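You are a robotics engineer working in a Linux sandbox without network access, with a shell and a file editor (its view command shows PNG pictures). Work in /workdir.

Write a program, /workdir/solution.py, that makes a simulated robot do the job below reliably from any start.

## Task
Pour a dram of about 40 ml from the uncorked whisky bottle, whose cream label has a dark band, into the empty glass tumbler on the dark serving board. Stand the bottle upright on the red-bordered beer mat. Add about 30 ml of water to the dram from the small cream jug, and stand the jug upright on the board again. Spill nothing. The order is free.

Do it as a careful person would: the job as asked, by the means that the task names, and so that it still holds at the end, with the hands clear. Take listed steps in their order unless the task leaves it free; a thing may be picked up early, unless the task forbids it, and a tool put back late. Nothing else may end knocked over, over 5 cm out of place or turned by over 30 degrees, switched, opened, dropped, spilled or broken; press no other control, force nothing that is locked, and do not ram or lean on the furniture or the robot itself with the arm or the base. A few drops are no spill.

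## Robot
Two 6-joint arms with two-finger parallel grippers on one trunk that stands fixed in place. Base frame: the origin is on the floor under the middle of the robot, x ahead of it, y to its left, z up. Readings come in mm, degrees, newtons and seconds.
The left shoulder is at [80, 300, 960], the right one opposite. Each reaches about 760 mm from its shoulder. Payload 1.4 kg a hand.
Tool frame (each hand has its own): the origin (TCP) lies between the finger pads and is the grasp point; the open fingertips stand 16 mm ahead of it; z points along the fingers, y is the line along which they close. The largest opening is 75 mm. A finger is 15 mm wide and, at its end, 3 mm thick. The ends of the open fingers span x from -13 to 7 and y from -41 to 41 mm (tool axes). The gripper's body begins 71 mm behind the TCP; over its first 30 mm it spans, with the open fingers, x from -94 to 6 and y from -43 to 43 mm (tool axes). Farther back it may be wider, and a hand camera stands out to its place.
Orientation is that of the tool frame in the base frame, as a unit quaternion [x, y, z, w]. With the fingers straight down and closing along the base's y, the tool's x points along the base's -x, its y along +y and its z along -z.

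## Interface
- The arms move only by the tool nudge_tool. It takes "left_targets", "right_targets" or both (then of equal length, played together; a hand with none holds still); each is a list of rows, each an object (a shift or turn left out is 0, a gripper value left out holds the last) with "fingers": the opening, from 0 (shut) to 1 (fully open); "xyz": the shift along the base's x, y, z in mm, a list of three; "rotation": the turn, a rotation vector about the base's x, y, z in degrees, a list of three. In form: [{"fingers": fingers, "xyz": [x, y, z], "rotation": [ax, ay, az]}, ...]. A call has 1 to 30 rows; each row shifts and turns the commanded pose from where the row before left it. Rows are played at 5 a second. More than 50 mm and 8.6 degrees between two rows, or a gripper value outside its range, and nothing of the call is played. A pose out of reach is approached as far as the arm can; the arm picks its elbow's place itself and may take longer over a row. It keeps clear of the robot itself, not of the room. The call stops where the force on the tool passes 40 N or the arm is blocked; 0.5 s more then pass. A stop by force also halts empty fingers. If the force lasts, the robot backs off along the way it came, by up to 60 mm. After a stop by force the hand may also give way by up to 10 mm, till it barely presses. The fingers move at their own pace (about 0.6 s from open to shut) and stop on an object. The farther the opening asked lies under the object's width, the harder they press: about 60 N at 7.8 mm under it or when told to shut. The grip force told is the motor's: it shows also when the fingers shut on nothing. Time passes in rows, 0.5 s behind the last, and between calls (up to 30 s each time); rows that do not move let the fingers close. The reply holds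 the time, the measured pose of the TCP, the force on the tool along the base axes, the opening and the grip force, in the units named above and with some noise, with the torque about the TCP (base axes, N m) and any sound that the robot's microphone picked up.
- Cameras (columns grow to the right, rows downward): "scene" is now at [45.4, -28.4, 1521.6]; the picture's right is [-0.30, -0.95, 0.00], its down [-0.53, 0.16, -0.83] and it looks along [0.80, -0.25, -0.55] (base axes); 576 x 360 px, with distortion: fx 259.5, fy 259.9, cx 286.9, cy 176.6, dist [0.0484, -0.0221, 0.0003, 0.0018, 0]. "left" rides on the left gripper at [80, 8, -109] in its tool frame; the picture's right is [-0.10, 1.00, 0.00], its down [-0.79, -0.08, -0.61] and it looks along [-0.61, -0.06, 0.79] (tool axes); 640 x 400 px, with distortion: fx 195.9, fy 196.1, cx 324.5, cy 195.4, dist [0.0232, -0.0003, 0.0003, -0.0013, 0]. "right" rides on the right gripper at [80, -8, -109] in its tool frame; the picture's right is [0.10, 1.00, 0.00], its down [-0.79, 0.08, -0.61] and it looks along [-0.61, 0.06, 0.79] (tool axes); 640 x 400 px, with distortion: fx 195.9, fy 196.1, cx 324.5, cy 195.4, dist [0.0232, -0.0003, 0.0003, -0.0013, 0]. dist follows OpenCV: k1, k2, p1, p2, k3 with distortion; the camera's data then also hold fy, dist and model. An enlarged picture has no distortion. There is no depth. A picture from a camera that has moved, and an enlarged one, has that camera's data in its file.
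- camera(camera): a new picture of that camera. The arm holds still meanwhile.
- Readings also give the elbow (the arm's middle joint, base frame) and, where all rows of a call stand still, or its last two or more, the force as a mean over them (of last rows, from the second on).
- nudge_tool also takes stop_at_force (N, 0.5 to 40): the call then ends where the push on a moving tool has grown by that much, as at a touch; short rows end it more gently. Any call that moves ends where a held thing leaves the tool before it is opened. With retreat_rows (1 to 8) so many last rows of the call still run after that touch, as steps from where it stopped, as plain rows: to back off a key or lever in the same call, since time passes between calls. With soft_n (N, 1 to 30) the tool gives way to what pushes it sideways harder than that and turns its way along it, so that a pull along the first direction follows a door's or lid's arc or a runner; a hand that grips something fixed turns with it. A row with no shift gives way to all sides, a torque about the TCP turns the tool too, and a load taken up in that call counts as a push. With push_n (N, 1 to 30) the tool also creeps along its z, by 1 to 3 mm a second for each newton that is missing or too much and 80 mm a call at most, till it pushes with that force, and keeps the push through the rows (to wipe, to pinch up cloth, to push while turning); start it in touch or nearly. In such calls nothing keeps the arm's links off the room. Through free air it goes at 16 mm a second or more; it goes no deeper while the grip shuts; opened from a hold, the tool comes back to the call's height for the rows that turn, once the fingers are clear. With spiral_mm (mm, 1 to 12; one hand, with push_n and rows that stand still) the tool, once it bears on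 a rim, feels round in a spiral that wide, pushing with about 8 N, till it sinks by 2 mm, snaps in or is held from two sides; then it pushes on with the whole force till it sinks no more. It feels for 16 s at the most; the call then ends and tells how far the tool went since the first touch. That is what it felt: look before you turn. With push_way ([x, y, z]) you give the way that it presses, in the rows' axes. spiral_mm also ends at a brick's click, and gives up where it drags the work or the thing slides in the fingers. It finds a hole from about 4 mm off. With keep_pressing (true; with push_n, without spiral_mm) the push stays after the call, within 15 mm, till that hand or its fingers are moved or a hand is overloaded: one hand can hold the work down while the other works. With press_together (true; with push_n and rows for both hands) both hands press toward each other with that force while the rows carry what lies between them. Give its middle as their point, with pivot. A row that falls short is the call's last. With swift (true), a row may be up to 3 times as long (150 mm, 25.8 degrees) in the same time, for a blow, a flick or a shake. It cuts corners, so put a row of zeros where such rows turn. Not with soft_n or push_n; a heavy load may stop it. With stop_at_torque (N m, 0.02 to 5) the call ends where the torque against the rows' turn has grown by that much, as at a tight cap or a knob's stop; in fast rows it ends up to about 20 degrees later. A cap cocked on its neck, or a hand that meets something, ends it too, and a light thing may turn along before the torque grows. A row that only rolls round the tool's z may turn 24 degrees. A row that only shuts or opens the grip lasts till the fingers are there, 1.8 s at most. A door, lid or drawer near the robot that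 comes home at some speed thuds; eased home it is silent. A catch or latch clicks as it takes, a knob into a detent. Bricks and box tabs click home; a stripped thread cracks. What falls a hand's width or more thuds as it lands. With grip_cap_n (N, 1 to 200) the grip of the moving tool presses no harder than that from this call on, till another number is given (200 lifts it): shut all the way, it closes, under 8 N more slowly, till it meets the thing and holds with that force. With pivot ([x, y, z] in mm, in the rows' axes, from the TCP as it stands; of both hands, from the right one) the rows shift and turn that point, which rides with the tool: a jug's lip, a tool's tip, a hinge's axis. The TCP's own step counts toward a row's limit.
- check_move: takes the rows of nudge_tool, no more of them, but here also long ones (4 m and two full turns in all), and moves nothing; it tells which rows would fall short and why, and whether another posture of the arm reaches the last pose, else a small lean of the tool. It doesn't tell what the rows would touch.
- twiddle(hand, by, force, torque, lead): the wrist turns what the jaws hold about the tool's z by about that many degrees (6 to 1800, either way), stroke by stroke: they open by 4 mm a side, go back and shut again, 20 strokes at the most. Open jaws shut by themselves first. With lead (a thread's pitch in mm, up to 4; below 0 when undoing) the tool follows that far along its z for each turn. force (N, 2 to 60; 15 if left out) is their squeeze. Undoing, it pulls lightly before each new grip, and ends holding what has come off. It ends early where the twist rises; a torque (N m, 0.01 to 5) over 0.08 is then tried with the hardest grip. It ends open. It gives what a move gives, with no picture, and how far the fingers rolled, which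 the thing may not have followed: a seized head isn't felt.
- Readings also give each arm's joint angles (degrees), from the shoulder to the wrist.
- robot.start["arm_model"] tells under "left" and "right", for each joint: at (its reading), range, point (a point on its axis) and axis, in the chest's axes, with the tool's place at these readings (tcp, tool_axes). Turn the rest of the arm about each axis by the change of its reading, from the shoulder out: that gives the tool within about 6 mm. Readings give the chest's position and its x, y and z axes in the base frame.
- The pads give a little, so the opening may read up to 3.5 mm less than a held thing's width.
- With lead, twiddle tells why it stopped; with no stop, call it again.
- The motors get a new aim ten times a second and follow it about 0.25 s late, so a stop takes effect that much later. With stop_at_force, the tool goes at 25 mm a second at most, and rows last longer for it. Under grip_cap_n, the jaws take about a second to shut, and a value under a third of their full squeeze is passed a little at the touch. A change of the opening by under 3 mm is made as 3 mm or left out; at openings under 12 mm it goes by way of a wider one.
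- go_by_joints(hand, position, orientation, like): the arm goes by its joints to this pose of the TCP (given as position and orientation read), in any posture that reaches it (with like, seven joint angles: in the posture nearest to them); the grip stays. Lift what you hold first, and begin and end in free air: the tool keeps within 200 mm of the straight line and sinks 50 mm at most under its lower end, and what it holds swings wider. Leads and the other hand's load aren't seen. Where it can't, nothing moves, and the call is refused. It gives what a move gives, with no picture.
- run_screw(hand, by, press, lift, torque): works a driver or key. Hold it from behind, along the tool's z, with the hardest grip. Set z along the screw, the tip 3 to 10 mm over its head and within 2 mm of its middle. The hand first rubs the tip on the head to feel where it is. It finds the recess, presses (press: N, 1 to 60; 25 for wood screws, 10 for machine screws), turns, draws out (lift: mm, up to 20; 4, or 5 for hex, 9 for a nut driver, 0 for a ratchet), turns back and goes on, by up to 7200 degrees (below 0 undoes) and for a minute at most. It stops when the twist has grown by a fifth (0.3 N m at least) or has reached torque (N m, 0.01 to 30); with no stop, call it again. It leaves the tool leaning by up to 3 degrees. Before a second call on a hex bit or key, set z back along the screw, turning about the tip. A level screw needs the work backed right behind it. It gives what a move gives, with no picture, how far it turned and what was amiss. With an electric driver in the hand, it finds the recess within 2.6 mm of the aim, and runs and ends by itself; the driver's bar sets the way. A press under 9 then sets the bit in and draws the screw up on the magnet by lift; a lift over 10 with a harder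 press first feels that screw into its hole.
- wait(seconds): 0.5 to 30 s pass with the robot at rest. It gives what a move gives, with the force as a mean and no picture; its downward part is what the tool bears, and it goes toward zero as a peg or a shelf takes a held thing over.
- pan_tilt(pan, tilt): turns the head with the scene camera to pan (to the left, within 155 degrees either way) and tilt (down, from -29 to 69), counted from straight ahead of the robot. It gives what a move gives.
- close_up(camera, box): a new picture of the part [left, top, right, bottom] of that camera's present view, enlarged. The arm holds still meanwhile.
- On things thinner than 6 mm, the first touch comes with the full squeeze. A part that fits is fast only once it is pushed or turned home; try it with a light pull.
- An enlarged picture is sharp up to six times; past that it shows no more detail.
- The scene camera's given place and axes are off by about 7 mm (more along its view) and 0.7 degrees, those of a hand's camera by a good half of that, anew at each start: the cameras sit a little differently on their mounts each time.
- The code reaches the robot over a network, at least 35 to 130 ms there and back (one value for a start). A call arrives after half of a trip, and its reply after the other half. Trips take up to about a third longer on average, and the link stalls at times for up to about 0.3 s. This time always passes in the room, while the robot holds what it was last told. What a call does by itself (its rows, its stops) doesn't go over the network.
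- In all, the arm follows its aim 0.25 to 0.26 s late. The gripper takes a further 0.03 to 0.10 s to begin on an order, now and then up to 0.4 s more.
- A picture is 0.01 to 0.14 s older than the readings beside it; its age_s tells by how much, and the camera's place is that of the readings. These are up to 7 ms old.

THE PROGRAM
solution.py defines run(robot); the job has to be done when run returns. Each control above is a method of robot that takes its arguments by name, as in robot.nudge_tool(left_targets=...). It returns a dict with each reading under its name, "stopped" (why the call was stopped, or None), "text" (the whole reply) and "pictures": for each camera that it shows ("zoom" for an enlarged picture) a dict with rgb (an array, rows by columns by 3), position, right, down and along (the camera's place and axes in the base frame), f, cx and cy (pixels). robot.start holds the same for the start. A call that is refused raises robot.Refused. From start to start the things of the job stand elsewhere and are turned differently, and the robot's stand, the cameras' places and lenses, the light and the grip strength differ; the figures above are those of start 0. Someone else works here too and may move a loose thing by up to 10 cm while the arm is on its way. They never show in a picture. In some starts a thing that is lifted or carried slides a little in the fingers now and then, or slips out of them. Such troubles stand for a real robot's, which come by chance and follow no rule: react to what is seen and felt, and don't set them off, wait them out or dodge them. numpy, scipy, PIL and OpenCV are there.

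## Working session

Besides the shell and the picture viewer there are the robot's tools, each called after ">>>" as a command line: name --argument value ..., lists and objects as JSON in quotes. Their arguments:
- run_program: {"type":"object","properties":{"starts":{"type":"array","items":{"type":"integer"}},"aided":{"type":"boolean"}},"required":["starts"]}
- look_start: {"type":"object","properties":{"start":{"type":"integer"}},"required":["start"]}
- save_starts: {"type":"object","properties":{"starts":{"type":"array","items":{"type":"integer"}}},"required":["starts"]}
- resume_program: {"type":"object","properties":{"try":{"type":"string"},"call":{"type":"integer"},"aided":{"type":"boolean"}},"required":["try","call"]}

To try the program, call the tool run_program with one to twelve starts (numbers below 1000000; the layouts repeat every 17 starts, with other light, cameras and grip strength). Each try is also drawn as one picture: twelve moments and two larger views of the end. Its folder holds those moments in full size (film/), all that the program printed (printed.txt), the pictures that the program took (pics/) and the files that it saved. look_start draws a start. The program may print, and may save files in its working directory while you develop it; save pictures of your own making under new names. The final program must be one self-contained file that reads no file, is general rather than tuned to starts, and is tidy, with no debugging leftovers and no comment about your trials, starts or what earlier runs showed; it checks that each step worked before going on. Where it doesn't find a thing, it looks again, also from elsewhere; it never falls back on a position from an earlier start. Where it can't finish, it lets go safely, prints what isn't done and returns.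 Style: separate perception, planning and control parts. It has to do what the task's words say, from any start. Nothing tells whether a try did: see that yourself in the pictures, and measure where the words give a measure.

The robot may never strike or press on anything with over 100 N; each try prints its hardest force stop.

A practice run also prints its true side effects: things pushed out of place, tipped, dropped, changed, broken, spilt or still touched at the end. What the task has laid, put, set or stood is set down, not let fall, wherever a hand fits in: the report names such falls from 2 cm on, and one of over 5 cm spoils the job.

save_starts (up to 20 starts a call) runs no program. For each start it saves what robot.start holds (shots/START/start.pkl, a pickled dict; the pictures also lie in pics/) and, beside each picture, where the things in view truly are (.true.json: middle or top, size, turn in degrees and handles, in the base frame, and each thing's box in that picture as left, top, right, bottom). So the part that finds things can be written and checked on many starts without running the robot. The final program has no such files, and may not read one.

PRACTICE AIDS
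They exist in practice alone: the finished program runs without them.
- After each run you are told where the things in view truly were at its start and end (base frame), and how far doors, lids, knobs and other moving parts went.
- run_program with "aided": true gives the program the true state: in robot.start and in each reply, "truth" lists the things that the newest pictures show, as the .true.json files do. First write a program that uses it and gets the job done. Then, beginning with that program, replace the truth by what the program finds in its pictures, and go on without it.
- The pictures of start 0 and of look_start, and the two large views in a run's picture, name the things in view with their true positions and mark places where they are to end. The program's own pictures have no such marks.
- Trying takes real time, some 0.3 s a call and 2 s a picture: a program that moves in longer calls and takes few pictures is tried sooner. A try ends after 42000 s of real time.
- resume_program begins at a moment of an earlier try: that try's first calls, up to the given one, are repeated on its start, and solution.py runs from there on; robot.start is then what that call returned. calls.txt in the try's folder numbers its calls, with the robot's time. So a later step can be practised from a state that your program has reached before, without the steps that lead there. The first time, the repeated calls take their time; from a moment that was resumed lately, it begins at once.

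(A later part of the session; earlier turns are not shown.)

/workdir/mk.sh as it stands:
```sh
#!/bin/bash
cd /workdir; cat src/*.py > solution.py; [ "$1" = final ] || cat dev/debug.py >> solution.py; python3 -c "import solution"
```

```bash
cd /workdir && ./mk.sh && python3 dev/names.py; wc -l src/*.py solution.py; cat src/a0_head.py src/f_control.py
```

```text
unused defs ['wrap'] long []
attrs ['Refused', 'add', 'as_matrix', 'as_rotvec', 'close_up', 'default_rng', 'detect', 'from_matrix', 'from_quat', 'inv', 'join', 'multivariate_normal', 'norm', 'nudge_tool', 'outer', 'pan_tilt', 'solve', 'split', 'uniform', 'wait']
   142 src/a0_head.py
    67 src/a1_arm.py
   137 src/b_shapes.py
   226 src/c2_world.py
   231 src/c_view.py
    64 src/d2_gauge.py
   188 src/d_eyes.py
   407 src/e_plan.py
   195 src/f_control.py
   209 src/g_job.py
  1951 solution.py
  3817 total
"""Pour a dram of whisky, stand the bottle on the beer mat and add water from the jug.

Lengths are in mm, angles in degrees, volumes in ml. A pose is a 4 x 4 matrix.
The parts, in order: geometry, perception, planning, control and the job itself.
"""
from copy import copy
from dataclasses import dataclass, field
from functools import cache, partial
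from itertools import product
from operator import itemgetter

import cv2
import numpy as np
from scipy.ndimage import maximum_filter1d
from scipy.spatial.distance import cdist
from scipy.spatial.transform import Rotation

DRAM_ML = 40.0
WATER_ML = 30.0

COUNTER_Z = 903.0
BOARD_SIZE = (220.0, 365.0, 28.0)
BOARD_Z = COUNTER_Z + BOARD_SIZE[2]
MAT_SIZE = (94.0, 94.0, 2.0)


class Trouble(Exception):
    """A step cannot be done or did not work."""


# ======================================================================================
# Geometry
# ======================================================================================

UP = np.array([0.0, 0.0, 1.0])


def length(v):
    return np.linalg.norm(v, axis=-1)


def unit(v):
    v = np.asarray(v, float)
    return v / np.maximum(length(v), 1e-9)[..., None]


def wrap(angle):
    return (angle + 180.0) % 360.0 - 180.0


def bearing(v):
    return np.degrees(np.arctan2(v[..., 1], v[..., 0]))


def compass(angle):
    """The level unit vector with this bearing."""
    a = np.radians(angle)
    return np.stack([np.cos(a), np.sin(a), np.zeros_like(a)], -1)


def turn(vector):
    """Rotation matrices of rotation vectors."""
    angle = np.radians(length(vector))[..., None, None]
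    cross = np.cross(np.eye(3), unit(vector)[..., None, :])
    return np.eye(3) + np.sin(angle) * cross + (1 - np.cos(angle)) * (cross @ cross)


def turn_of(matrix):
    """Rotation vectors of rotation matrices or poses."""
    m = np.asarray(matrix)[..., :3, :3]
    return Rotation.from_matrix(m.reshape(-1, 3, 3)).as_rotvec(degrees=True).reshape(m.shape[:-1])


def pose(place=(0, 0, 0), axes=np.eye(3)):
    place, axes = np.asarray(place, float), np.asarray(axes, float)
    out = np.zeros(np.broadcast_shapes(place.shape[:-1], axes.shape[:-2]) + (4, 4))
    out[..., :3, :3], out[..., :3, 3], out[..., 3, 3] = axes, place, 1.0
    return out


def place_of(p):
    return p[..., :3, 3]


def axes_of(p):
    return p[..., :3, :3]


def standing(place, yaw=0.0):
    return pose(place, turn(np.multiply.outer(yaw, UP)))


def tipping(angle):
    """Rotation matrices that tip the x axis down by these angles."""
    return turn(np.multiply.outer(angle, (0, 1, 0)))


def yaw_of(p):
    return bearing(p[..., :3, 0])


def lean_of(p):
    return np.degrees(np.arccos(np.clip(p[..., 2, 2], -1, 1)))


def shifted(p, by):
    return pose(by) @ p


def inverse(p):
    return np.linalg.inv(p)


def carry(p, points):
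    """Points (n x 3, or one) given in the frame of p, in the frame that p is given in."""
    points = np.asarray(points, float)
    if points.ndim == 1:
        return axes_of(p) @ points + place_of(p)
    return points @ np.swapaxes(axes_of(p), -1, -2) + place_of(p)[..., None, :]


def nudged(p, step, about):
    """p shifted by step[:3] and turned by step[3:] about a point."""
    spin = turn(step[..., 3:])
    return pose(about - spin @ about + step[..., :3], spin) @ p


def gap(a, b):
    """The shift and the turn that lead from pose a to pose b, as six numbers."""
    spin = axes_of(b) @ np.swapaxes(axes_of(a), -1, -2)
    return np.concatenate([place_of(b) - place_of(a), turn_of(spin)], -1)


def line(a, b, mm, degrees, eased=False):
    """Poses on the straight way from a (left out) to b, no farther apart than given."""
    d = gap(a, b)
    steps = max(length(d[:3]) / mm, length(d[3:]) / degrees)
    count = int(1.5 * steps + 1.8 if eased else steps + 1)
    t = np.arange(1, count + 1)[:, None] / count
    return nudged(a, (3 * t ** 2 - 2 * t ** 3 if eased else t) * d, place_of(a))


# ======================================================================================
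# Control
# ======================================================================================

class Arm:
    """Moves one hand to true poses, making up for the soft joints' sag and friction."""

    def __init__(self, robot, world, side):
        self.robot, self.world, self.side = robot, world, side
        self.hand = world.hands[side]
        self.command = self.hand.chain.hand(self.hand.joints)
        self.bias = np.zeros(6)         # what the joints were last seen to miss their aim by
        self.empty_bias = self.bias
        self.moving = np.zeros(6)       # the way each joint last went
        self.aim = self.hand.joints
        self.reached_in = False         # whether something may stand between the fingers

    def _play(self, rows):
        hand = self.hand
        for first in range(0, len(rows), 30):
            reply = self.robot.nudge_tool(**{self.side + "_targets": rows[first:first + 30]})
            self.world.read(reply)
            if reply["stopped"]:
                self.command = hand.chain.hand(hand.joints)
                self._check_hold()
                raise Trouble(f"the {self.side} hand was {reply['stopped'].split(';')[0]}")
            if any("out of reach" in reading for reading in reply):
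                sag = hand.weight * hand.sag(hand.joints)
                self.command = hand.chain.hand(hand.joints - sag - self.bias)
                raise Trouble(f"the {self.side} hand's way was out of reach")
            self._check_hold()

    def _check_hold(self):
        name = self.hand.held
        if name and self.hand.opening < VESSELS[name].width[0]:
            self._unload()
            raise Trouble(f"the {name} slipped out of the fingers")

    def _unload(self):
        self.hand.held, self.hand.weight = None, 0.0
        self.moving, self.bias = np.zeros(6), self.empty_bias

    def follow(self, poses, weight=None, rest=2, touching=False, gently=False):
        """Go through the poses, one a row, while the load that is borne changes to weight.

        A gentle move goes on from the last aim, and makes up only slowly for missing that.
        """
        self._check_hold()
        hand = self.hand
        joints, reached = hand.joints_for(poses), self.aim if gently else hand.joints
        weight = hand.weight if weight is None else weight
        weights = np.linspace(hand.weight, weight, len(poses) + 1)[1:]
        sags = weights[:, None] * hand.sag(joints)
        rows = []
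        for aim, load, sag in zip(joints - hand.flex * sags, weights, sags):
            moves = np.abs(aim - reached) > 0.07
            self.moving = np.where(moves, np.sign(aim - reached), self.moving)
            reached = np.where(moves, aim, reached)
            lead = FRICTION * (1 + 0.07 * load * np.array([0, 1, 1, 1, 0, 0])) * self.moving
            for step in line(self.command, hand.chain.hand(aim + lead - sag - self.bias), 45, 8):
                change = gap(self.command, step).tolist()
                rows.append({"xyz": change[:3], "rotation": change[3:]})
                self.command = step
        hand.weight, self.aim = weight, reached
        self._play(rows + [{}] * rest)
        gain = 0.12 if gently else 0.8 if rest and not touching else 0.0
        self.bias = np.clip(self.bias + gain * (hand.joints - reached), -3, 3)

    def go(self, *corners, pace=1.0, **how):
        pace *= 0.7 if self.hand.held else 1.0
        route = [self.hand.pose, *corners]
        self.follow(np.vstack([line(a, b, 35 * pace, 7 * pace, eased=True)
                               for a, b in zip(route, route[1:])]), **how)

    def settle(self, goal, within=1.5):
        for _ in range(5):
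            miss = gap(self.hand.pose, goal)
            if length(miss[:3]) < within and length(miss[3:]) < 0.4 * within:
                return
            self.go(goal, pace=0.4)
        if length(gap(self.hand.pose, goal)[:3]) > within + 5:
            raise Trouble(f"the {self.side} hand does not get to its aim")

    def travel(self, goal, within=4.0, check=None):
        """Go to the goal by a free way; stop for the check a hand's breadth before it."""
        if length(gap(self.hand.pose, goal)) < within:
            return
        route = plan_route(self.world, self.side, goal)
        if check:
            leg, halt = next((k, p) for k, ends in enumerate(zip([self.hand.pose, *route], route))
                             for p in line(*ends, 10, 90) if length(gap(p, goal)[:3]) < 90)
            self.go(*route[:leg], halt)
            check()
            route = route[leg:]
        self.go(*route)
        self.settle(goal, within)

    def rise_from_start(self):
        """Come up from in front of the counter's edge."""
        park = park_pose(self.hand)
        self.go(hand_pose((285, place_of(park)[1], 960), 0, 90), park)

    def grip(self, vessel, grip):
        """Shut the fingers on a vessel that stands between them, and lift it."""
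        hand = self.hand
        self._play([{"fingers": 0.8}, {"fingers": 0.0}, {}])
        if not vessel.width[0] <= hand.opening <= vessel.width[1]:
            raise Trouble(f"the fingers did not shut on the {vessel.name}'s body")
        del self.world.things[vessel.name]
        hand.held, hand.grip, hand.first_grip, self.empty_bias = vessel.name, grip, grip, self.bias
        start = hand.pose
        self.follow(line(start, shifted(start, 5 * UP), 1, 1), weight=vessel.weight, rest=0)
        self.go(shifted(start, LIFT * UP), pace=0.4)
        sag = hand.sag(hand.joints)
        more = sag @ (self.bias - self.empty_bias) / (sag @ sag)
        hand.weight, self.bias = hand.weight + more / 0.8, self.bias - more * sag
        self.settle(shifted(start, LIFT * UP), 4)

    def set_down(self, stand):
        """Lower the load till the surface has taken its weight over, and let go."""
        hand = self.hand
        goal = stand @ inverse(hand.grip)
        near = shifted(goal, 8 * UP)
        self.go(near, pace=0.3)
        self.settle(near)
        self.follow(line(near, goal, 1.5, 1), rest=0)
        self.bias = (self.bias + self.empty_bias) / 2
        self.follow(line(goal, shifted(goal, -1.5 * UP), 0.2, 1), weight=0.0, touching=True)
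        rest = hand.pose @ hand.grip
        if abs(gap(rest, stand)[2]) > 12 or lean_of(rest) > 6:
            raise Trouble(f"the {hand.held} does not come to stand")
        self.world.things[hand.held] = stand
        self.release()

    def release(self):
        """Open the fingers and draw them back."""
        self._unload()
        self.follow(self.hand.pose[None], rest=0)
        self._play([{"fingers": 1.0}, {}])
        self.go(backed_off(self.hand.pose, STAND_OFF), pace=0.35)
        self.reached_in = False


class Dispenser:
    """Pours in brisk tips, as a trickle would scatter, and reads the gauge after each.

    A tip goes only so much farther than the last as can let out what is still lacking.
    """

    NEAR_ENOUGH = 2.5
    TIP_BACK = 6.0

    def __init__(self, arm, eyes, gauge, pour):
        self.arm, self.eyes, self.gauge, self.pour = arm, eyes, gauge, pour
        self.tilt, self.aimed_at = pour.tilts[0], 0.0
        self.goal = arm.hand.pose

    def _hold(self, tilt):
        return self.pour.hold(self.arm.world.pose_of("tumbler"), tilt, self.arm.hand.grip)

    def _glide(self, poses, rest=0):
        self.goal = poses[-1]
        self.arm.follow(poses, rest=rest, gently=True)

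    def _tilt_to(self, tilt, rows, rest=0, rise=0.0):
        tilts = np.linspace(self.tilt, tilt, rows + 1)[1:]
        self.tilt = tilt
        self._glide(shifted(self._hold(tilts), rise * UP), rest)

    def _aim(self):
        self.eyes.track(self.arm.side)
        if self.arm.hand.has_slid():
            raise Trouble(f"the {self.pour.vessel.name} has slid in the fingers")
        self._glide(line(self.goal, self._hold(self.tilt), 2, 1, eased=True))
        self.aimed_at = self.tilt

    def fill_to(self, target):
        """Pour till the tumbler holds the target; the vessel ends tilted back in any case."""
        vessel, offered = self.pour.vessel, 0.0
        volume = at_first = self.gauge.read()
        try:
            while volume < target - self.NEAR_ENOUGH:
                if offered >= vessel.outflow[-1]:
                    raise Trouble(f"no more comes out of the {vessel.name}")
                if volume < at_first + 2 and self.tilt > self.aimed_at + 5:
                    self._aim()
                offered += target - volume
                self._tilt_to(np.interp(offered, vessel.outflow, vessel.tilts), 8, rest=4)
                self._tilt_to(max(self.tilt - self.TIP_BACK, vessel.tilts[0]), 3, rise=2)
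                volume = self.gauge.read()
        finally:
            if self.arm.hand.held:
                self._tilt_to(vessel.tilts[0], 12, rise=8)
```

```bash
cd /workdir && cat src/g_job.py src/d2_gauge.py dev/debug.py
```

```text
# ======================================================================================
# The job
# ======================================================================================

class Job:
    MOST_ROUNDS = 24

    def __init__(self, robot):
        self.world = World(robot.start)
        self.eyes = Eyes(robot, self.world)
        self.arms = {side: Arm(robot, self.world, side) for side in self.world.hands}
        self.troubles = (Trouble, robot.Refused)
        self.poured = set()
        self.water_mark = None      # the volume at which there is enough water
        self.homes = {}             # where things stood when they were first taken
        self.shift = None           # how the tumbler was last moved

    def work(self):
        """Look, do the first thing that is left, and so on till nothing is."""
        for _ in range(self.MOST_ROUNDS):
            try:
                self.look_round()
                left = self.left_to_do()
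                if not left:
                    print("The dram is poured and watered; the bottle and the jug are put away.")
                    return
                next(iter(left.values()))()
            except self.troubles as trouble:
                print(f"Looking again, as {trouble}.")
        self.give_up()

    def give_up(self):
        for step in (self.stand_anywhere, self.clear_hands):
            try:
                step()
            except self.troubles as trouble:
                print(f"The hands are not clear, as {trouble}.")
        print("Not done: " + ("; ".join(self.left_to_do()) or "the last check") + ".")

    def left_to_do(self):
        steps = {}
        if WHISKY not in self.poured:
            steps["pour the whisky"] = partial(self.serve, WHISKY)
        if not self.stands_on("bottle", "mat", MAT_SIZE, 32):
            steps["stand the bottle on the beer mat"] = partial(self.put_away, WHISKY)
        if WATER not in self.poured:
            steps["add the water"] = partial(self.serve, WATER)
        if not self.stands_on("jug", "board", BOARD_SIZE, 28):
            steps["stand the jug on the board"] = partial(self.put_away, WATER)
        if not self.tumbler_is_home():
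            steps["put the tumbler back"] = partial(self.put_away, GLASS)
        return steps

    def stands_on(self, name, base, size, margin):
        things = self.world.things
        if name not in things or base not in things:
            return False
        place = place_of(inverse(things[base]) @ things[name])
        return bool(np.all(np.abs(place[:2]) < np.divide(size[:2], 2) - margin))

    def tumbler_is_home(self):
        at = self.world.things.get("tumbler")
        return at is not None and length(gap(at, self.homes.get("tumbler", at))[:3]) < LEEWAY + 3

    def busy_arm(self):
        return next((arm for arm in self.arms.values() if arm.hand.held), None)

    def clear_hands(self):
        for arm in sorted(self.arms.values(), key=lambda a: place_of(a.hand.pose)[0]):
            if place_of(arm.hand.pose)[2] < BOARD_Z and not arm.reached_in:
                arm.rise_from_start()
            if arm.reached_in and not arm.hand.held:
                arm.release()
            arm.travel(park_pose(arm.hand), within=25)

    def look_round(self):
        self.clear_hands()
        if "board" not in self.world.things:
            self.eyes.aim_head(0, 42)
        self.eyes.survey()
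        for side in self.arms:
            self.eyes.locate(side)

    def find(self, name):
        """A thing's pose; what the head has not seen is sought with the hands' cameras."""
        for arm in self.arms.values():
            if not self.world.knows(name) and not arm.hand.held:
                for lookout in (lookout_pose, park_pose):
                    arm.travel(lookout(arm.hand), within=25)
                    self.eyes.locate(arm.side)
                    self.eyes.seek_missing(self.eyes.panorama(arm.side))
        return self.world.pose_of(name)

    def serve(self, vessel):
        """Pour from a vessel and put it away, or make one move that prepares for that."""
        world, arm = self.world, self.busy_arm()
        self.find("tumbler")
        self.find(vessel.name)
        if not arm:
            take = (vessel is WHISKY and plan_view(world)) or plan_serving(world, vessel)
            arm = self.pick_up(take)
            if take.vessel is GLASS:
                self.shift = take
            if take.move_to is not None:
                self.stand(arm, take.move_to)
                return
        hand = arm.hand
        if hand.held == vessel.name and not hand.has_slid():
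            pour, watch = plan_pour(world, hand)
            if watch is not None:
                self.pour(arm, pour, watch)
        self.put_away(VESSELS[hand.held])

    def pick_up(self, take):
        arm, world, name = self.arms[take.side], self.world, take.vessel.name
        world.things[name] = take.at

        def sight(*cameras):
            self.eyes.locate(take.side)
            self.eyes.confirm(name, take.side, *cameras)
            return world.things[name] @ inverse(take.grip)

        before = backed_off(take.at @ inverse(take.grip), STAND_OFF)
        arm.travel(before, check=partial(sight, "scene"))
        for distance in (45, 0):
            goal = backed_off(sight(), distance)
            arm.reached_in = distance == 0
            arm.go(goal, pace=0.3)
            arm.settle(goal)
        at = world.things[name]
        arm.grip(take.vessel, inverse(arm.hand.pose) @ at)
        self.homes.setdefault(name, at)
        self.eyes.track(take.side)
        return arm

    def pour(self, arm, pour, watch):
        world, vessel, watcher = self.world, pour.vessel, self.arms[OTHER[arm.side]]

        def sight():
            self.eyes.locate(watcher.side)
            self.eyes.confirm("tumbler", watcher.side, "scene")

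        try:
            watcher.travel(watch, check=sight)
            sight()
            start = pour.hold(world.pose_of("tumbler"), pour.tilts[0])
            arm.travel(shifted(start, 8 * UP), check=sight)
            sight()
            gauge = Gauge(self.eyes, watcher.side)
            Dispenser(arm, self.eyes, gauge, pour).fill_to(self.mark_for(vessel, gauge))
        except Trouble:
            if arm.hand.held:
                world.poor_views.append(place_of(watch @ watcher.hand.mount))
            raise
        self.poured.add(vessel)
        print(f"The tumbler holds {world.volume:.0f} ml after pouring from the {vessel.name}.")
        watcher.travel(park_pose(watcher.hand), within=25)

    def mark_for(self, vessel, gauge):
        """The volume that the tumbler is to be filled to."""
        if vessel is WATER and self.water_mark is None:
            dram = gauge.read()
            if dram < DRAM_ML / 2:
                raise Trouble("the dram is not seen in the tumbler")
            self.water_mark = dram + WATER_ML
        return DRAM_ML if vessel is WHISKY else self.water_mark

    def stands_for(self, vessel):
        if vessel is WHISKY:
            if not self.world.knows("mat"):
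                self.look_round()
            self.find("mat")
            return mat_stands(self.world)
        home = self.homes.get(vessel.name)
        if vessel is WATER or home is None:
            return board_stands(self.world, home)
        return stands_at(place_of(home), yaw_of(self.world.pose_of("tumbler")))

    def put_away(self, vessel):
        arm = self.busy_arm()
        if arm:
            vessel = VESSELS[arm.hand.held]
        self.find(vessel.name)
        stands = self.stands_for(vessel)
        arm = arm or self.pick_up(plan_return(self.world, vessel, stands))
        shift = self.shift if vessel is WATER and not self.tumbler_is_home() else None
        self.stand(arm, plan_stand(self.world, arm.hand, stands, room_for(self.world, shift)))

    def stand(self, arm, stand):
        arm.travel(shifted(stand, LIFT * UP) @ inverse(arm.hand.grip))
        self.eyes.track(arm.side)
        if arm.hand.held == "bottle":
            mat = self.world.pose_of("mat")
            self.eyes.confirm("mat", "scene")
            stand = shifted(stand, gap(mat, self.world.pose_of("mat"))[:3])
        arm.set_down(stand)

    def stand_anywhere(self):
        arm = self.busy_arm()
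        if arm:
            home = self.homes.get(arm.hand.held, pose())
            stands = np.vstack([stands_at(place_of(home)), board_stands(self.world)])
            stand = plan_stand(self.world, arm.hand, stands)
            arm.travel(shifted(stand, LIFT * UP) @ inverse(arm.hand.grip))
            arm.set_down(stand)


def run(robot):
    Job(robot).work()
# ======================================================================================
# Perception: how much is in the tumbler
# ======================================================================================

class Gauge:
    """Reads the level through the tumbler's wall, with a hand's camera that holds still.

    The surface meets the wall in a ring: a light edge on the near side, a glint on the far one.
    """

    STEP = 0.25
    HEIGHTS = np.arange(10, 54, STEP)
    RADII = np.interp(HEIGHTS, *np.transpose(TUMBLER_INSIDE)[::-1])
    HALF_RING = 0.6     # from the ring's lower edge to the level
    FAINT = 0.7         # the least score of a ring, out of 1.5
    LEAST_ML = 7.0      # that shows as a ring

    def __init__(self, eyes, side):
        self.eyes, self.side, self.world = eyes, side, eyes.world
        tumbler = self.world.pose_of("tumbler")
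        self.frame = corners_of("tumbler", shifted(tumbler, 8 * UP), 22)
        view = eyes.look(side, self.frame)
        near = bearing(view.eye - place_of(tumbler))
        fits = [fit([view], "tumbler", shifted(tumbler, by * compass(near)), (2, 2, 1.5, 0, 0, 0))
                for by in range(-10, 16, 5)]
        self.tumbler = max(fits, key=lambda f: f.score).pose
        self.outline = outline_in(view, "tumbler", self.tumbler)
        self.clearness = view.match(self.outline, self.tumbler, 1.0).mean()
        axis = place_of(self.tumbler) + self.HEIGHTS[:, None, None] * UP
        self.walls = [view.project(axis + np.multiply.outer(self.RADII, compass(around)))
                      for around in (near + np.arange(-55, 56), near + np.arange(125, 236))]
        radius, floor = TUMBLER_INSIDE[0]
        self.volumes = (self.HEIGHTS + self.HALF_RING - floor) * np.pi * self.RADII * radius / 1000

    def _edges(self, view):
        """How clearly the near and the far wall get lighter upwards, at each height."""
        shade = np.log(view.rgb[..., 1].astype(np.float32) + 14)
        walls = [cv2.GaussianBlur(sample(shade, wall), (0, 0), 3.5, sigmaY=1.4)
                 for wall in self.walls]
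        return np.tanh(np.gradient(walls, self.STEP, axis=1) / 0.1).mean(2)

    def _ring(self):
        """The volume under the best ring in a new picture; no ring gives 0 ml."""
        view = self.eyes.look(self.side, self.frame)
        if view.match(self.outline, self.tumbler, 1.0).mean() < 0.45 * self.clearness:
            raise Trouble("the tumbler is not seen where it stood")
        near, far = self._edges(view)
        scores = near + np.clip(near, 0, maximum_filter1d(np.abs(far), 11) / 2)
        scores[self.volumes < max(self.LEAST_ML, self.world.volume - self.LEAST_ML)] = 0
        return self.volumes[scores.argmax()] if scores.max() > self.FAINT else 0.0

    def read(self):
        """Wait till the level stands, and give the volume."""
        volumes = []
        for _ in range(12):
            self.world.read(self.eyes.robot.wait(seconds=0.6))
            volumes = volumes[-2:] + [self._ring()]
            lost = min(volumes) == 0 and self.world.volume > 2 * self.LEAST_ML
            if len(volumes) == 3 and np.ptp(volumes) < 1 and not lost:
                self.world.volume = np.mean(volumes)
                return self.world.volume
        raise Trouble("the level in the tumbler cannot be read")




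# ---- development wrapper ----
import pickle as _pk, time as _tm, traceback as _tb
np.set_printoptions(precision=1,suppress=True,linewidth=200)
_LOG=[]; _TXT=[]; _ST={'n':0,'pic':0,'t':0,'stack':[],'truth':{}}
def say(*a,loud=False):
    s=f"{_ST['n']:3d} {_ST['t']:6.1f} "+' '.join(f'{x:.2f}' if isinstance(x,(float,np.floating)) else str(x) for x in a); _TXT.append(s)
    if loud: print(s)
class _Proxy:
    def __init__(s,r): s._r=r; s.start=r.start; s.Refused=r.Refused
    def __getattr__(s,name):
        f=getattr(s._r,name)
        def g(**k):
            if _ST['n']>1100: raise RuntimeError('too many calls')
            r=f(**k); _ST['n']+=1; _ST['t']=r.get('time_s',_ST['t']); _ST['pic']+=len(r.get('pictures') or {})
            for t in r.get('truth') or []:
                if 'centre' in t and (t['name']!='whisky bottle' or t['size'][2]==274): _ST['truth'][t['name']]=t
            if r.get('stopped'): say('STOPPED',r['stopped'][:110],loud=True)
            for k in r:
                if 'out of reach' in k: say('SHORT',str(r[k])[:110],loud=True)
            snd=[l for l in r.get('text','').split('\n') if 'sound' in l.lower() or 'heard' in l.lower()]
            if snd: say('SOUND',snd,loud=True)
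            return r
        return g
def _wrap(owner,name,after=None,before=None):
    f=owner[name] if isinstance(owner,dict) else getattr(owner,name)
    def g(*a,**k):
        _ST['stack'].append(name); t=_tm.process_time(); b=before(*a,**k) if before else None
        try: r=f(*a,**k)
        except Trouble as e:
            if not hasattr(e,'said'): e.said=1; say('TROUBLE','/'.join(_ST['stack']),e); print(_ST['n'],end=' ')
            raise
        finally: _ST['stack'].pop()
        _ST['dt']=_tm.process_time()-t
        if after: after(r,b,*a,**k)
        return r
    if isinstance(owner,dict): owner[name]=g
    else: setattr(owner,name,g)
def _p(P): return f"{place_of(P)} y{yaw_of(P):.0f} l{lean_of(P):.1f}"
def _h(P): return f"{place_of(P)} h{bearing(P[:3,2]):.0f} p{-np.degrees(np.arcsin(P[2,2])):.0f}"
def _things(w): return dict(w.things,**{h.held:h.pose@h.grip for h in w.hands.values() if h.held})
def _a(r,b,s,camera,*a,**k):
    r._log=dict(n=_ST['n'],pic=_ST['pic'],t=_ST['t'],tag='/'.join(_ST['stack']),cam=camera,camera=r.camera,focal=r.focal,centre=r.centre,dist=r.dist,things=_things(s.world),truth=dict(_ST['truth']),world=_pk.dumps({'yaw':s.world.room_yaw,'things':s.world.things,'hands':{k:{a:b for a,b in vars(h).items() if a!='chain'} for k,h in s.world.hands.items()}}))
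    _LOG.append(r._log)
_wrap(Eyes,'look',_a)
def _a(r,b,s,side):
    h=s.world.hands[side]; _LOG[-1]['camera']=s.camera_pose(side); say('locate',side,gap(b,h.pose),'err',h.error,'w/',h.held,'dt',_ST['dt'])
_wrap(Eyes,'locate',_a,lambda s,side:s.world.hands[side].pose)
def _a(r,b,views,name,guess,*a,**k):
    if 'search' in _ST['stack'] or 'survey' in _ST['stack']: return
    for v in views:
        if hasattr(v,'_log'): v._log['things'][name]=r.pose
    per=[(v._log['cam'][0],round(float(v.match(o,r.pose).mean()),2) if len(o) else 0,round(float(sh),2)) for v in views for o,sh in [shown_outline(v,name,r.pose)]]
    say('fit',name,gap(guess,r.pose),'score',r.score,per,'dt',_ST['dt'])
_wrap(globals(),'fit',_a)
_wrap(globals(),'search',lambda r,b,v,name,*a,**k:say('search',name,_p(r.pose),r.score,r.share,'dt',_ST['dt']))
def _a(r,b,s,*a,**k):
    for l in _LOG[b:]: l['things']=_things(s.world); l['camera']=s.scene_camera if l['cam']=='scene' else l['camera']
_wrap(Eyes,'survey',_a,lambda *a,**k:len(_LOG))
_wrap(globals(),'plan_serving',lambda r,b,*a,**k:say('take',r.vessel.name,r.side,_h(r.at@inverse(r.grip)),'d %.0f'%-bearing(inverse(r.grip)[:3,2]),'' if r.move_to is None else 'MOVE '+_p(r.move_to),'dt',_ST['dt']))
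_wrap(globals(),'plan_pour',lambda r,b,*a,**k:say('pour',r[0] and (r[0].heading,r[0].skew,r[0].raised+r[0].heights[::4]),r[1] is not None and _h(r[1]),'dt',_ST['dt']))
_wrap(globals(),'plan_stand',lambda r,b,*a,**k:say('stand',_p(r),'dt',_ST['dt']))
_wrap(globals(),'plan_route',lambda r,b,w,side,g:say('route',side,*[place_of(p).round() for p in r],'dt',_ST['dt']))
_wrap(Arm,'follow',lambda r,b,s,poses,**k:say('  follow',s.side,len(poses),place_of(poses[-1]),'miss',gap(poses[-1],s.hand.pose),'bias',s.bias,'w',s.hand.weight,'o',s.hand.opening))
_wrap(Gauge,'__init__')
_wrap(Gauge,'_edges',lambda r,b,s,v:_ST.update(top=(r[0]+np.clip(r[0],0,maximum_filter1d(np.abs(r[1]),11)/2))[s.volumes>7].max()))
_wrap(Gauge,'_ring',lambda r,b,*a,**k:say('ring',r,_ST['top']))
_wrap(Gauge,'read',lambda r,b,*a,**k:say('calm',r,_ST['top']))
_wrap(Dispenser,'_tilt_to',lambda r,b,s,t,*a,**k:say('tilt',t,'is',lean_of(s.arm.hand.pose@s.arm.hand.grip)))
for _c,_ns in((Eyes,'confirm track'),(Arm,'grip set_down release settle travel'),(Job,'look_round pick_up pour put_away stand give_up')):
    for _n in _ns.split(): _wrap(_c,_n,None,(lambda n:lambda *a,**k:say('>',n))(_n) if _c is Job or _n in('grip','set_down','release') else None)
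Job.MOST_ROUNDS=14
_run=run
def run(robot):
    try:
        P=_Proxy(robot)
        if robot.start.get('time_s',1)>0:
            P.start=dict(P.wait(seconds=.5),pictures={c:P.camera(camera=c)['pictures'][c] for c in('scene','left','right')})
            J=Job(P); J.poured.add(WHISKY); J.eyes.aim_head(0,42); J.work()
        else: _run(P)
    except Trouble: pass
    except Exception: print(_tb.format_exc()[-500:])
    finally:
        _pk.dump(_LOG,open('log2.pkl','wb')); open('trace.txt','w').write('\n'.join(_TXT)+'\n')
```

>>> run_program --starts '[204,209,210,211,214,215,217,218,220,206,208,212]'

```text
start 204: the program ran to its end; ended at 650 s after 477 calls; force stops 0; side effects: none; picture: runs/024_start204/film.png
truly, at the start (base frame, mm): 
truly, at the end (base frame, mm): whisky bottle middle [685.0, 164.0, 1042.0], turned -11.0 degrees; medium tumbler middle [563.0, -149.0, 975.0], turned -11.0 degrees; beer mat middle [685.0, 162.0, 904.0], turned -155.0 degrees; water jug middle [556.0, -267.0, 974.0], turned -158.0 degrees; glass jar middle [536.0, -387.0, 1006.0], turned -95.0 degrees; cork stopper middle [589.0, 253.0, 919.0], turned -95.0 degrees; serving board middle [596.0, -264.0, 917.0], turned -95.0 degrees; dasher top middle [652.0, -205.0, 1034.0], turned -95.0 degrees; dasher bottle middle [652.0, -205.0, 978.0], turned -95.0 degrees
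truly, parts that move: top bar drawer slides from 0 (shut) to 415 (open) mm: 0 at the start, 0 to 0 on the way, 0 at the end
The tumbler holds 43 ml after pouring from the bottle.
The tumbler holds 76 ml after pouring from the jug.
The dram is poured and watered; the bottle and the jug are put away.

start 209: the program ran to its end; ended at 522 s after 402 calls; force stops 0; side effects: none; picture: runs/024_start209/film.png
truly, at the start (base frame, mm): 
truly, at the end (base frame, mm): whisky bottle middle [565.0, 215.0, 1042.0], turned 46.0 degrees; medium tumbler middle [590.0, -29.0, 975.0], turned 162.0 degrees; beer mat middle [563.0, 214.0, 904.0], turned -1.0 degrees; water jug middle [590.0, -147.0, 974.0], turned -128.0 degrees; serving board top [659.0, -167.0, 931.0], turned -90.0 degrees; glass jar middle [609.0, -294.0, 1006.0], turned -90.0 degrees; cork stopper middle [608.0, 348.0, 919.0], turned -90.0 degrees
truly, parts that move: top bar drawer slides from 0 (shut) to 415 (open) mm: 0 at the start, 0 to 0 on the way, 0 at the end
The tumbler holds 38 ml after pouring from the bottle.
The tumbler holds 65 ml after pouring from the jug.
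The dram is poured and watered; the bottle and the jug are put away.

start 210: the program ran to its end; ended at 802 s after 579 calls; force stops 0; side effects: none; picture: runs/024_start210/film.png
truly, at the start (base frame, mm): 
truly, at the end (base frame, mm): whisky bottle middle [707.0, 221.0, 1042.0], turned -51.0 degrees; medium tumbler middle [697.0, 28.0, 975.0], turned -145.0 degrees; beer mat middle [707.0, 222.0, 904.0], turned -136.0 degrees; water jug middle [574.0, -143.0, 974.0], turned -127.0 degrees; serving board top [643.0, -122.0, 931.0], turned -86.0 degrees; cork stopper middle [559.0, 389.0, 919.0], turned -86.0 degrees; glass jar middle [602.0, -252.0, 1006.0], turned -86.0 degrees
truly, parts that move: top bar drawer slides from 0 (shut) to 415 (open) mm: 0 at the start, 0 to 0 on the way, 0 at the end
The tumbler holds 40 ml after pouring from the bottle.
302 Looking again, as the left hand does not get to its aim.
The tumbler holds 66 ml after pouring from the jug.
The dram is poured and watered; the bottle and the jug are put away.

start 211: the program ran to its end; ended at 386 s after 316 calls; force stops 0; side effects: none; picture: runs/024_start211/film.png
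truly, at the start (base frame, mm): 
truly, at the end (base frame, mm): 
The tumbler holds 45 ml after pouring from the bottle.
The tumbler holds 77 ml after pouring from the jug.
The dram is poured and watered; the bottle and the jug are put away.

start 214: the program ran to its end; ended at 345 s after 324 calls; force stops 0; side effects: none; picture: runs/024_start214/film.png
truly, at the start (base frame, mm): 
truly, at the end (base frame, mm): whisky bottle middle [757.0, 105.0, 1042.0], turned 128.0 degrees; medium tumbler middle [615.0, -113.0, 975.0], turned -30.0 degrees; beer mat middle [761.0, 103.0, 904.0], turned 14.0 degrees; water jug middle [576.0, -273.0, 974.0], turned -136.0 degrees; serving board top [627.0, -266.0, 931.0], turned -96.0 degrees; glass jar middle [563.0, -386.0, 1006.0], turned -96.0 degrees; cork stopper middle [635.0, 252.0, 919.0], turned -96.0 degrees; serving board middle [627.0, -266.0, 917.0], turned -96.0 degrees; dasher top middle [684.0, -209.0, 1034.0], turned -96.0 degrees; dasher bottle middle [684.0, -209.0, 978.0], turned -96.0 degrees
truly, parts that move: top bar drawer slides from 0 (shut) to 415 (open) mm: 0 at the start, 0 to 0 on the way, 0 at the end
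The tumbler holds 41 ml after pouring from the bottle.
The tumbler holds 70 ml after pouring from the jug.
The dram is poured and watered; the bottle and the jug are put away.

start 215: the program ran to its end; ended at 556 s after 406 calls; force stops 0; side effects: none; picture: runs/024_start215/film.png
truly, at the start (base frame, mm): 
truly, at the end (base frame, mm): whisky bottle middle [554.0, 281.0, 1042.0], turned -104.0 degrees; medium tumbler middle [595.0, 21.0, 975.0], turned -167.0 degrees; beer mat middle [554.0, 282.0, 904.0], turned -26.0 degrees; water jug middle [596.0, -83.0, 974.0], turned 130.0 degrees; serving board top [673.0, -125.0, 931.0], turned -83.0 degrees; cork stopper middle [565.0, 381.0, 919.0], turned -83.0 degrees; glass jar middle [638.0, -256.0, 1006.0], turned -83.0 degrees
truly, parts that move: top bar drawer slides from 0 (shut) to 415 (open) mm: 0 at the start, 0 to 0 on the way, 0 at the end
The tumbler holds 44 ml after pouring from the bottle.
278  391.0 STOPPED stopped in row 7 (left hand): the held thing left the tool; the commanded pose is now the measured one
278 Looking again, as the jug slipped out of the fingers.
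The tumbler holds 75 ml after pouring from the jug.
The dram is poured and watered; the bottle and the jug are put away.

start 217: the program ran to its end; ended at 506 s after 406 calls; force stops 0; side effects: none; picture: runs/024_start217/film.png
truly, at the start (base frame, mm): 
truly, at the end (base frame, mm): whisky bottle middle [640.0, 213.0, 1042.0], turned -73.0 degrees; medium tumbler middle [544.0, -2.0, 975.0], turned 96.0 degrees; beer mat middle [640.0, 211.0, 904.0], turned 156.0 degrees; water jug middle [553.0, -124.0, 974.0], turned -125.0 degrees; cork stopper middle [522.0, 403.0, 919.0], turned -85.0 degrees; glass jar middle [577.0, -236.0, 1006.0], turned -85.0 degrees; serving board middle [616.0, -106.0, 917.0], turned -85.0 degrees
The tumbler holds 43 ml after pouring from the bottle.
The tumbler holds 74 ml after pouring from the jug.
The dram is poured and watered; the bottle and the jug are put away.

start 218: the program ran to its end; ended at 659 s after 532 calls; force stops 0; side effects: board tumbler was pushed out of place; picture: runs/024_start218/film.png
truly, at the start (base frame, mm): 
truly, at the end (base frame, mm): whisky bottle middle [713.0, 291.0, 1042.0], turned 65.0 degrees; medium tumbler middle [645.0, -35.0, 975.0], turned 82.0 degrees; beer mat middle [715.0, 292.0, 904.0], turned 49.0 degrees; water jug middle [645.0, -177.0, 974.0], turned -135.0 degrees; serving board top [686.0, -161.0, 931.0], turned -85.0 degrees; cork stopper middle [593.0, 349.0, 919.0], turned -85.0 degrees; glass jar middle [646.0, -291.0, 1006.0], turned -85.0 degrees
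truly, parts that move: top bar drawer slides from 0 (shut) to 415 (open) mm: 0 at the start, 0 to 0 on the way, 0 at the end
The tumbler holds 39 ml after pouring from the bottle.
The tumbler holds 72 ml after pouring from the jug.
469 Looking again, as there is no free way to stand the tumbler.
477 Looking again, as there is no free way to stand the tumbler.
483 Looking again, as there is no free way to stand the tumbler.
489 Looking again, as there is no free way to stand the tumbler.
495 Looking again, as there is no free way to stand the tumbler.
501 Looking again, as there is no free way to stand the tumbler.
507 Looking again, as there is no free way to stand the tumbler.
513 Looking again, as there is no free way to stand the tumbler.
519 Looking again, as there is no free way to stand the tumbler.
Not done: put the tumbler back.

start 220: the program ran to its end; ended at 608 s after 445 calls; force stops 0; side effects: none; picture: runs/024_start220/film.png
truly, at the start (base frame, mm): 
truly, at the end (base frame, mm): whisky bottle middle [599.0, 261.0, 1042.0], turned 74.0 degrees; medium tumbler middle [570.0, -17.0, 975.0], turned -9.0 degrees; beer mat middle [604.0, 261.0, 904.0], turned -57.0 degrees; water jug middle [592.0, -167.0, 974.0], turned -135.0 degrees; serving board top [629.0, -154.0, 931.0], turned -87.0 degrees; cork stopper middle [554.0, 358.0, 919.0], turned -87.0 degrees; glass jar middle [585.0, -283.0, 1006.0], turned -87.0 degrees; serving board middle [629.0, -154.0, 917.0], turned -87.0 degrees
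truly, parts that move: top bar drawer slides from 0 (shut) to 415 (open) mm: 0 at the start, 0 to 0 on the way, 0 at the end
The tumbler holds 40 ml after pouring from the bottle.
The tumbler holds 70 ml after pouring from the jug.
The dram is poured and watered; the bottle and the jug are put away.

start 206: the program ran to its end; ended at 431 s after 359 calls; force stops 0; side effects: none; picture: runs/024_start206/film.png
truly, at the start (base frame, mm): whisky bottle middle [628.0, 171.0, 1040.0], turned 38.0 degrees; medium tumbler middle [543.0, -18.0, 975.0], turned -69.0 degrees; beer mat middle [505.0, 265.0, 904.0], turned -165.0 degrees; water jug middle [567.0, -167.0, 974.0], turned -97.0 degrees; cork stopper middle [513.0, 357.0, 919.0], turned -84.0 degrees; glass jar middle [579.0, -282.0, 1006.0], turned -84.0 degrees; serving board middle [616.0, -151.0, 917.0], turned -84.0 degrees; top bar drawer middle [646.0, 516.0, 752.0], slid to 0.0 (shut 0.0, open 415.0); dasher bottle middle [659.0, -83.0, 978.0], turned -84.0 degrees; dasher top middle [659.0, -83.0, 1034.0], turned -84.0 degrees
truly, at the end (base frame, mm): whisky bottle middle [505.0, 267.0, 1042.0], turned 33.0 degrees; medium tumbler middle [543.0, -18.0, 975.0], turned -69.0 degrees; beer mat middle [505.0, 265.0, 904.0], turned -165.0 degrees; water jug middle [547.0, -171.0, 974.0], turned -134.0 degrees; cork stopper middle [513.0, 357.0, 919.0], turned -84.0 degrees; glass jar middle [579.0, -282.0, 1006.0], turned -84.0 degrees; serving board middle [616.0, -151.0, 917.0], turned -84.0 degrees
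truly, parts that move: top bar drawer slides from 0 (shut) to 415 (open) mm: 0 at the start, 0 to 0 on the way, 0 at the end
The tumbler holds 44 ml after pouring from the bottle.
The tumbler holds 77 ml after pouring from the jug.
The dram is poured and watered; the bottle and the jug are put away.

start 208: the program ran to its end; ended at 341 s after 326 calls; force stops 0; side effects: none; picture: runs/024_start208/film.png
truly, at the start (base frame, mm): 
truly, at the end (base frame, mm): whisky bottle middle [526.0, 201.0, 1042.0], turned 135.0 degrees; medium tumbler middle [555.0, -79.0, 975.0], turned -103.0 degrees; beer mat middle [539.0, 203.0, 904.0], turned 28.0 degrees; water jug middle [543.0, -208.0, 974.0], turned -130.0 degrees; serving board top [592.0, -200.0, 931.0], turned -89.0 degrees; glass jar middle [545.0, -328.0, 1006.0], turned -89.0 degrees; cork stopper middle [531.0, 314.0, 919.0], turned -89.0 degrees; serving board middle [592.0, -200.0, 917.0], turned -89.0 degrees; dasher top middle [641.0, -136.0, 1034.0], turned -89.0 degrees; dasher bottle middle [641.0, -136.0, 978.0], turned -89.0 degrees
truly, parts that move: top bar drawer slides from 0 (shut) to 415 (open) mm: 0 at the start, 0 to 0 on the way, 0 at the end; second bar drawer slides from 0 (shut) to 415 (open) mm: 0 at the start, 0 to 0 on the way, 0 at the end
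The tumbler holds 38 ml after pouring from the bottle.
The tumbler holds 72 ml after pouring from the jug.
The dram is poured and watered; the bottle and the jug are put away.

start 212: the program ran to its end; ended at 607 s after 464 calls; force stops 0; side effects: none; picture: runs/024_start212/film.png
truly, at the start (base frame, mm): whisky bottle middle [500.0, 105.0, 1040.0], turned -82.0 degrees; medium tumbler middle [556.0, -50.0, 975.0], turned 6.0 degrees; beer mat middle [626.0, 235.0, 904.0], turned 154.0 degrees; water jug middle [546.0, -199.0, 974.0], turned 71.0 degrees; serving board top [608.0, -185.0, 931.0], turned -86.0 degrees; glass jar middle [567.0, -314.0, 1006.0], turned -86.0 degrees; serving board middle [608.0, -185.0, 917.0], turned -86.0 degrees; top bar drawer middle [662.0, 481.0, 752.0], slid to 0.0 (shut 0.0, open 415.0); dasher bottle middle [654.0, -118.0, 978.0], turned -86.0 degrees; pint glass middle [715.0, 109.0, 713.0], turned -86.0 degrees; dasher top middle [654.0, -118.0, 1034.0], turned -86.0 degrees; second bar drawer middle [662.0, 481.0, 615.0], slid to 0.0 (shut 0.0, open 415.0)
truly, at the end (base frame, mm): whisky bottle middle [619.0, 236.0, 1042.0], turned -67.0 degrees; medium tumbler middle [556.0, -50.0, 975.0], turned 6.0 degrees; beer mat middle [626.0, 235.0, 904.0], turned 154.0 degrees; water jug middle [538.0, -169.0, 974.0], turned 118.0 degrees; serving board top [608.0, -185.0, 931.0], turned -86.0 degrees; cork stopper middle [523.0, 326.0, 919.0], turned -86.0 degrees; glass jar middle [567.0, -314.0, 1006.0], turned -86.0 degrees; serving board middle [608.0, -185.0, 917.0], turned -86.0 degrees; dasher top middle [654.0, -118.0, 1034.0], turned -86.0 degrees; dasher bottle middle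 [654.0, -118.0, 978.0], turned -86.0 degrees
truly, parts that move: top bar drawer slides from 0 (shut) to 415 (open) mm: 0 at the start, 0 to 0 on the way, 0 at the end; second bar drawer slides from 0 (shut) to 415 (open) mm: 0 at the start, 0 to 0 on the way, 0 at the end
The tumbler holds 43 ml after pouring from the bottle.
The tumbler holds 77 ml after pouring from the jug.
The dram is poured and watered; the bottle and the jug are put away.
```

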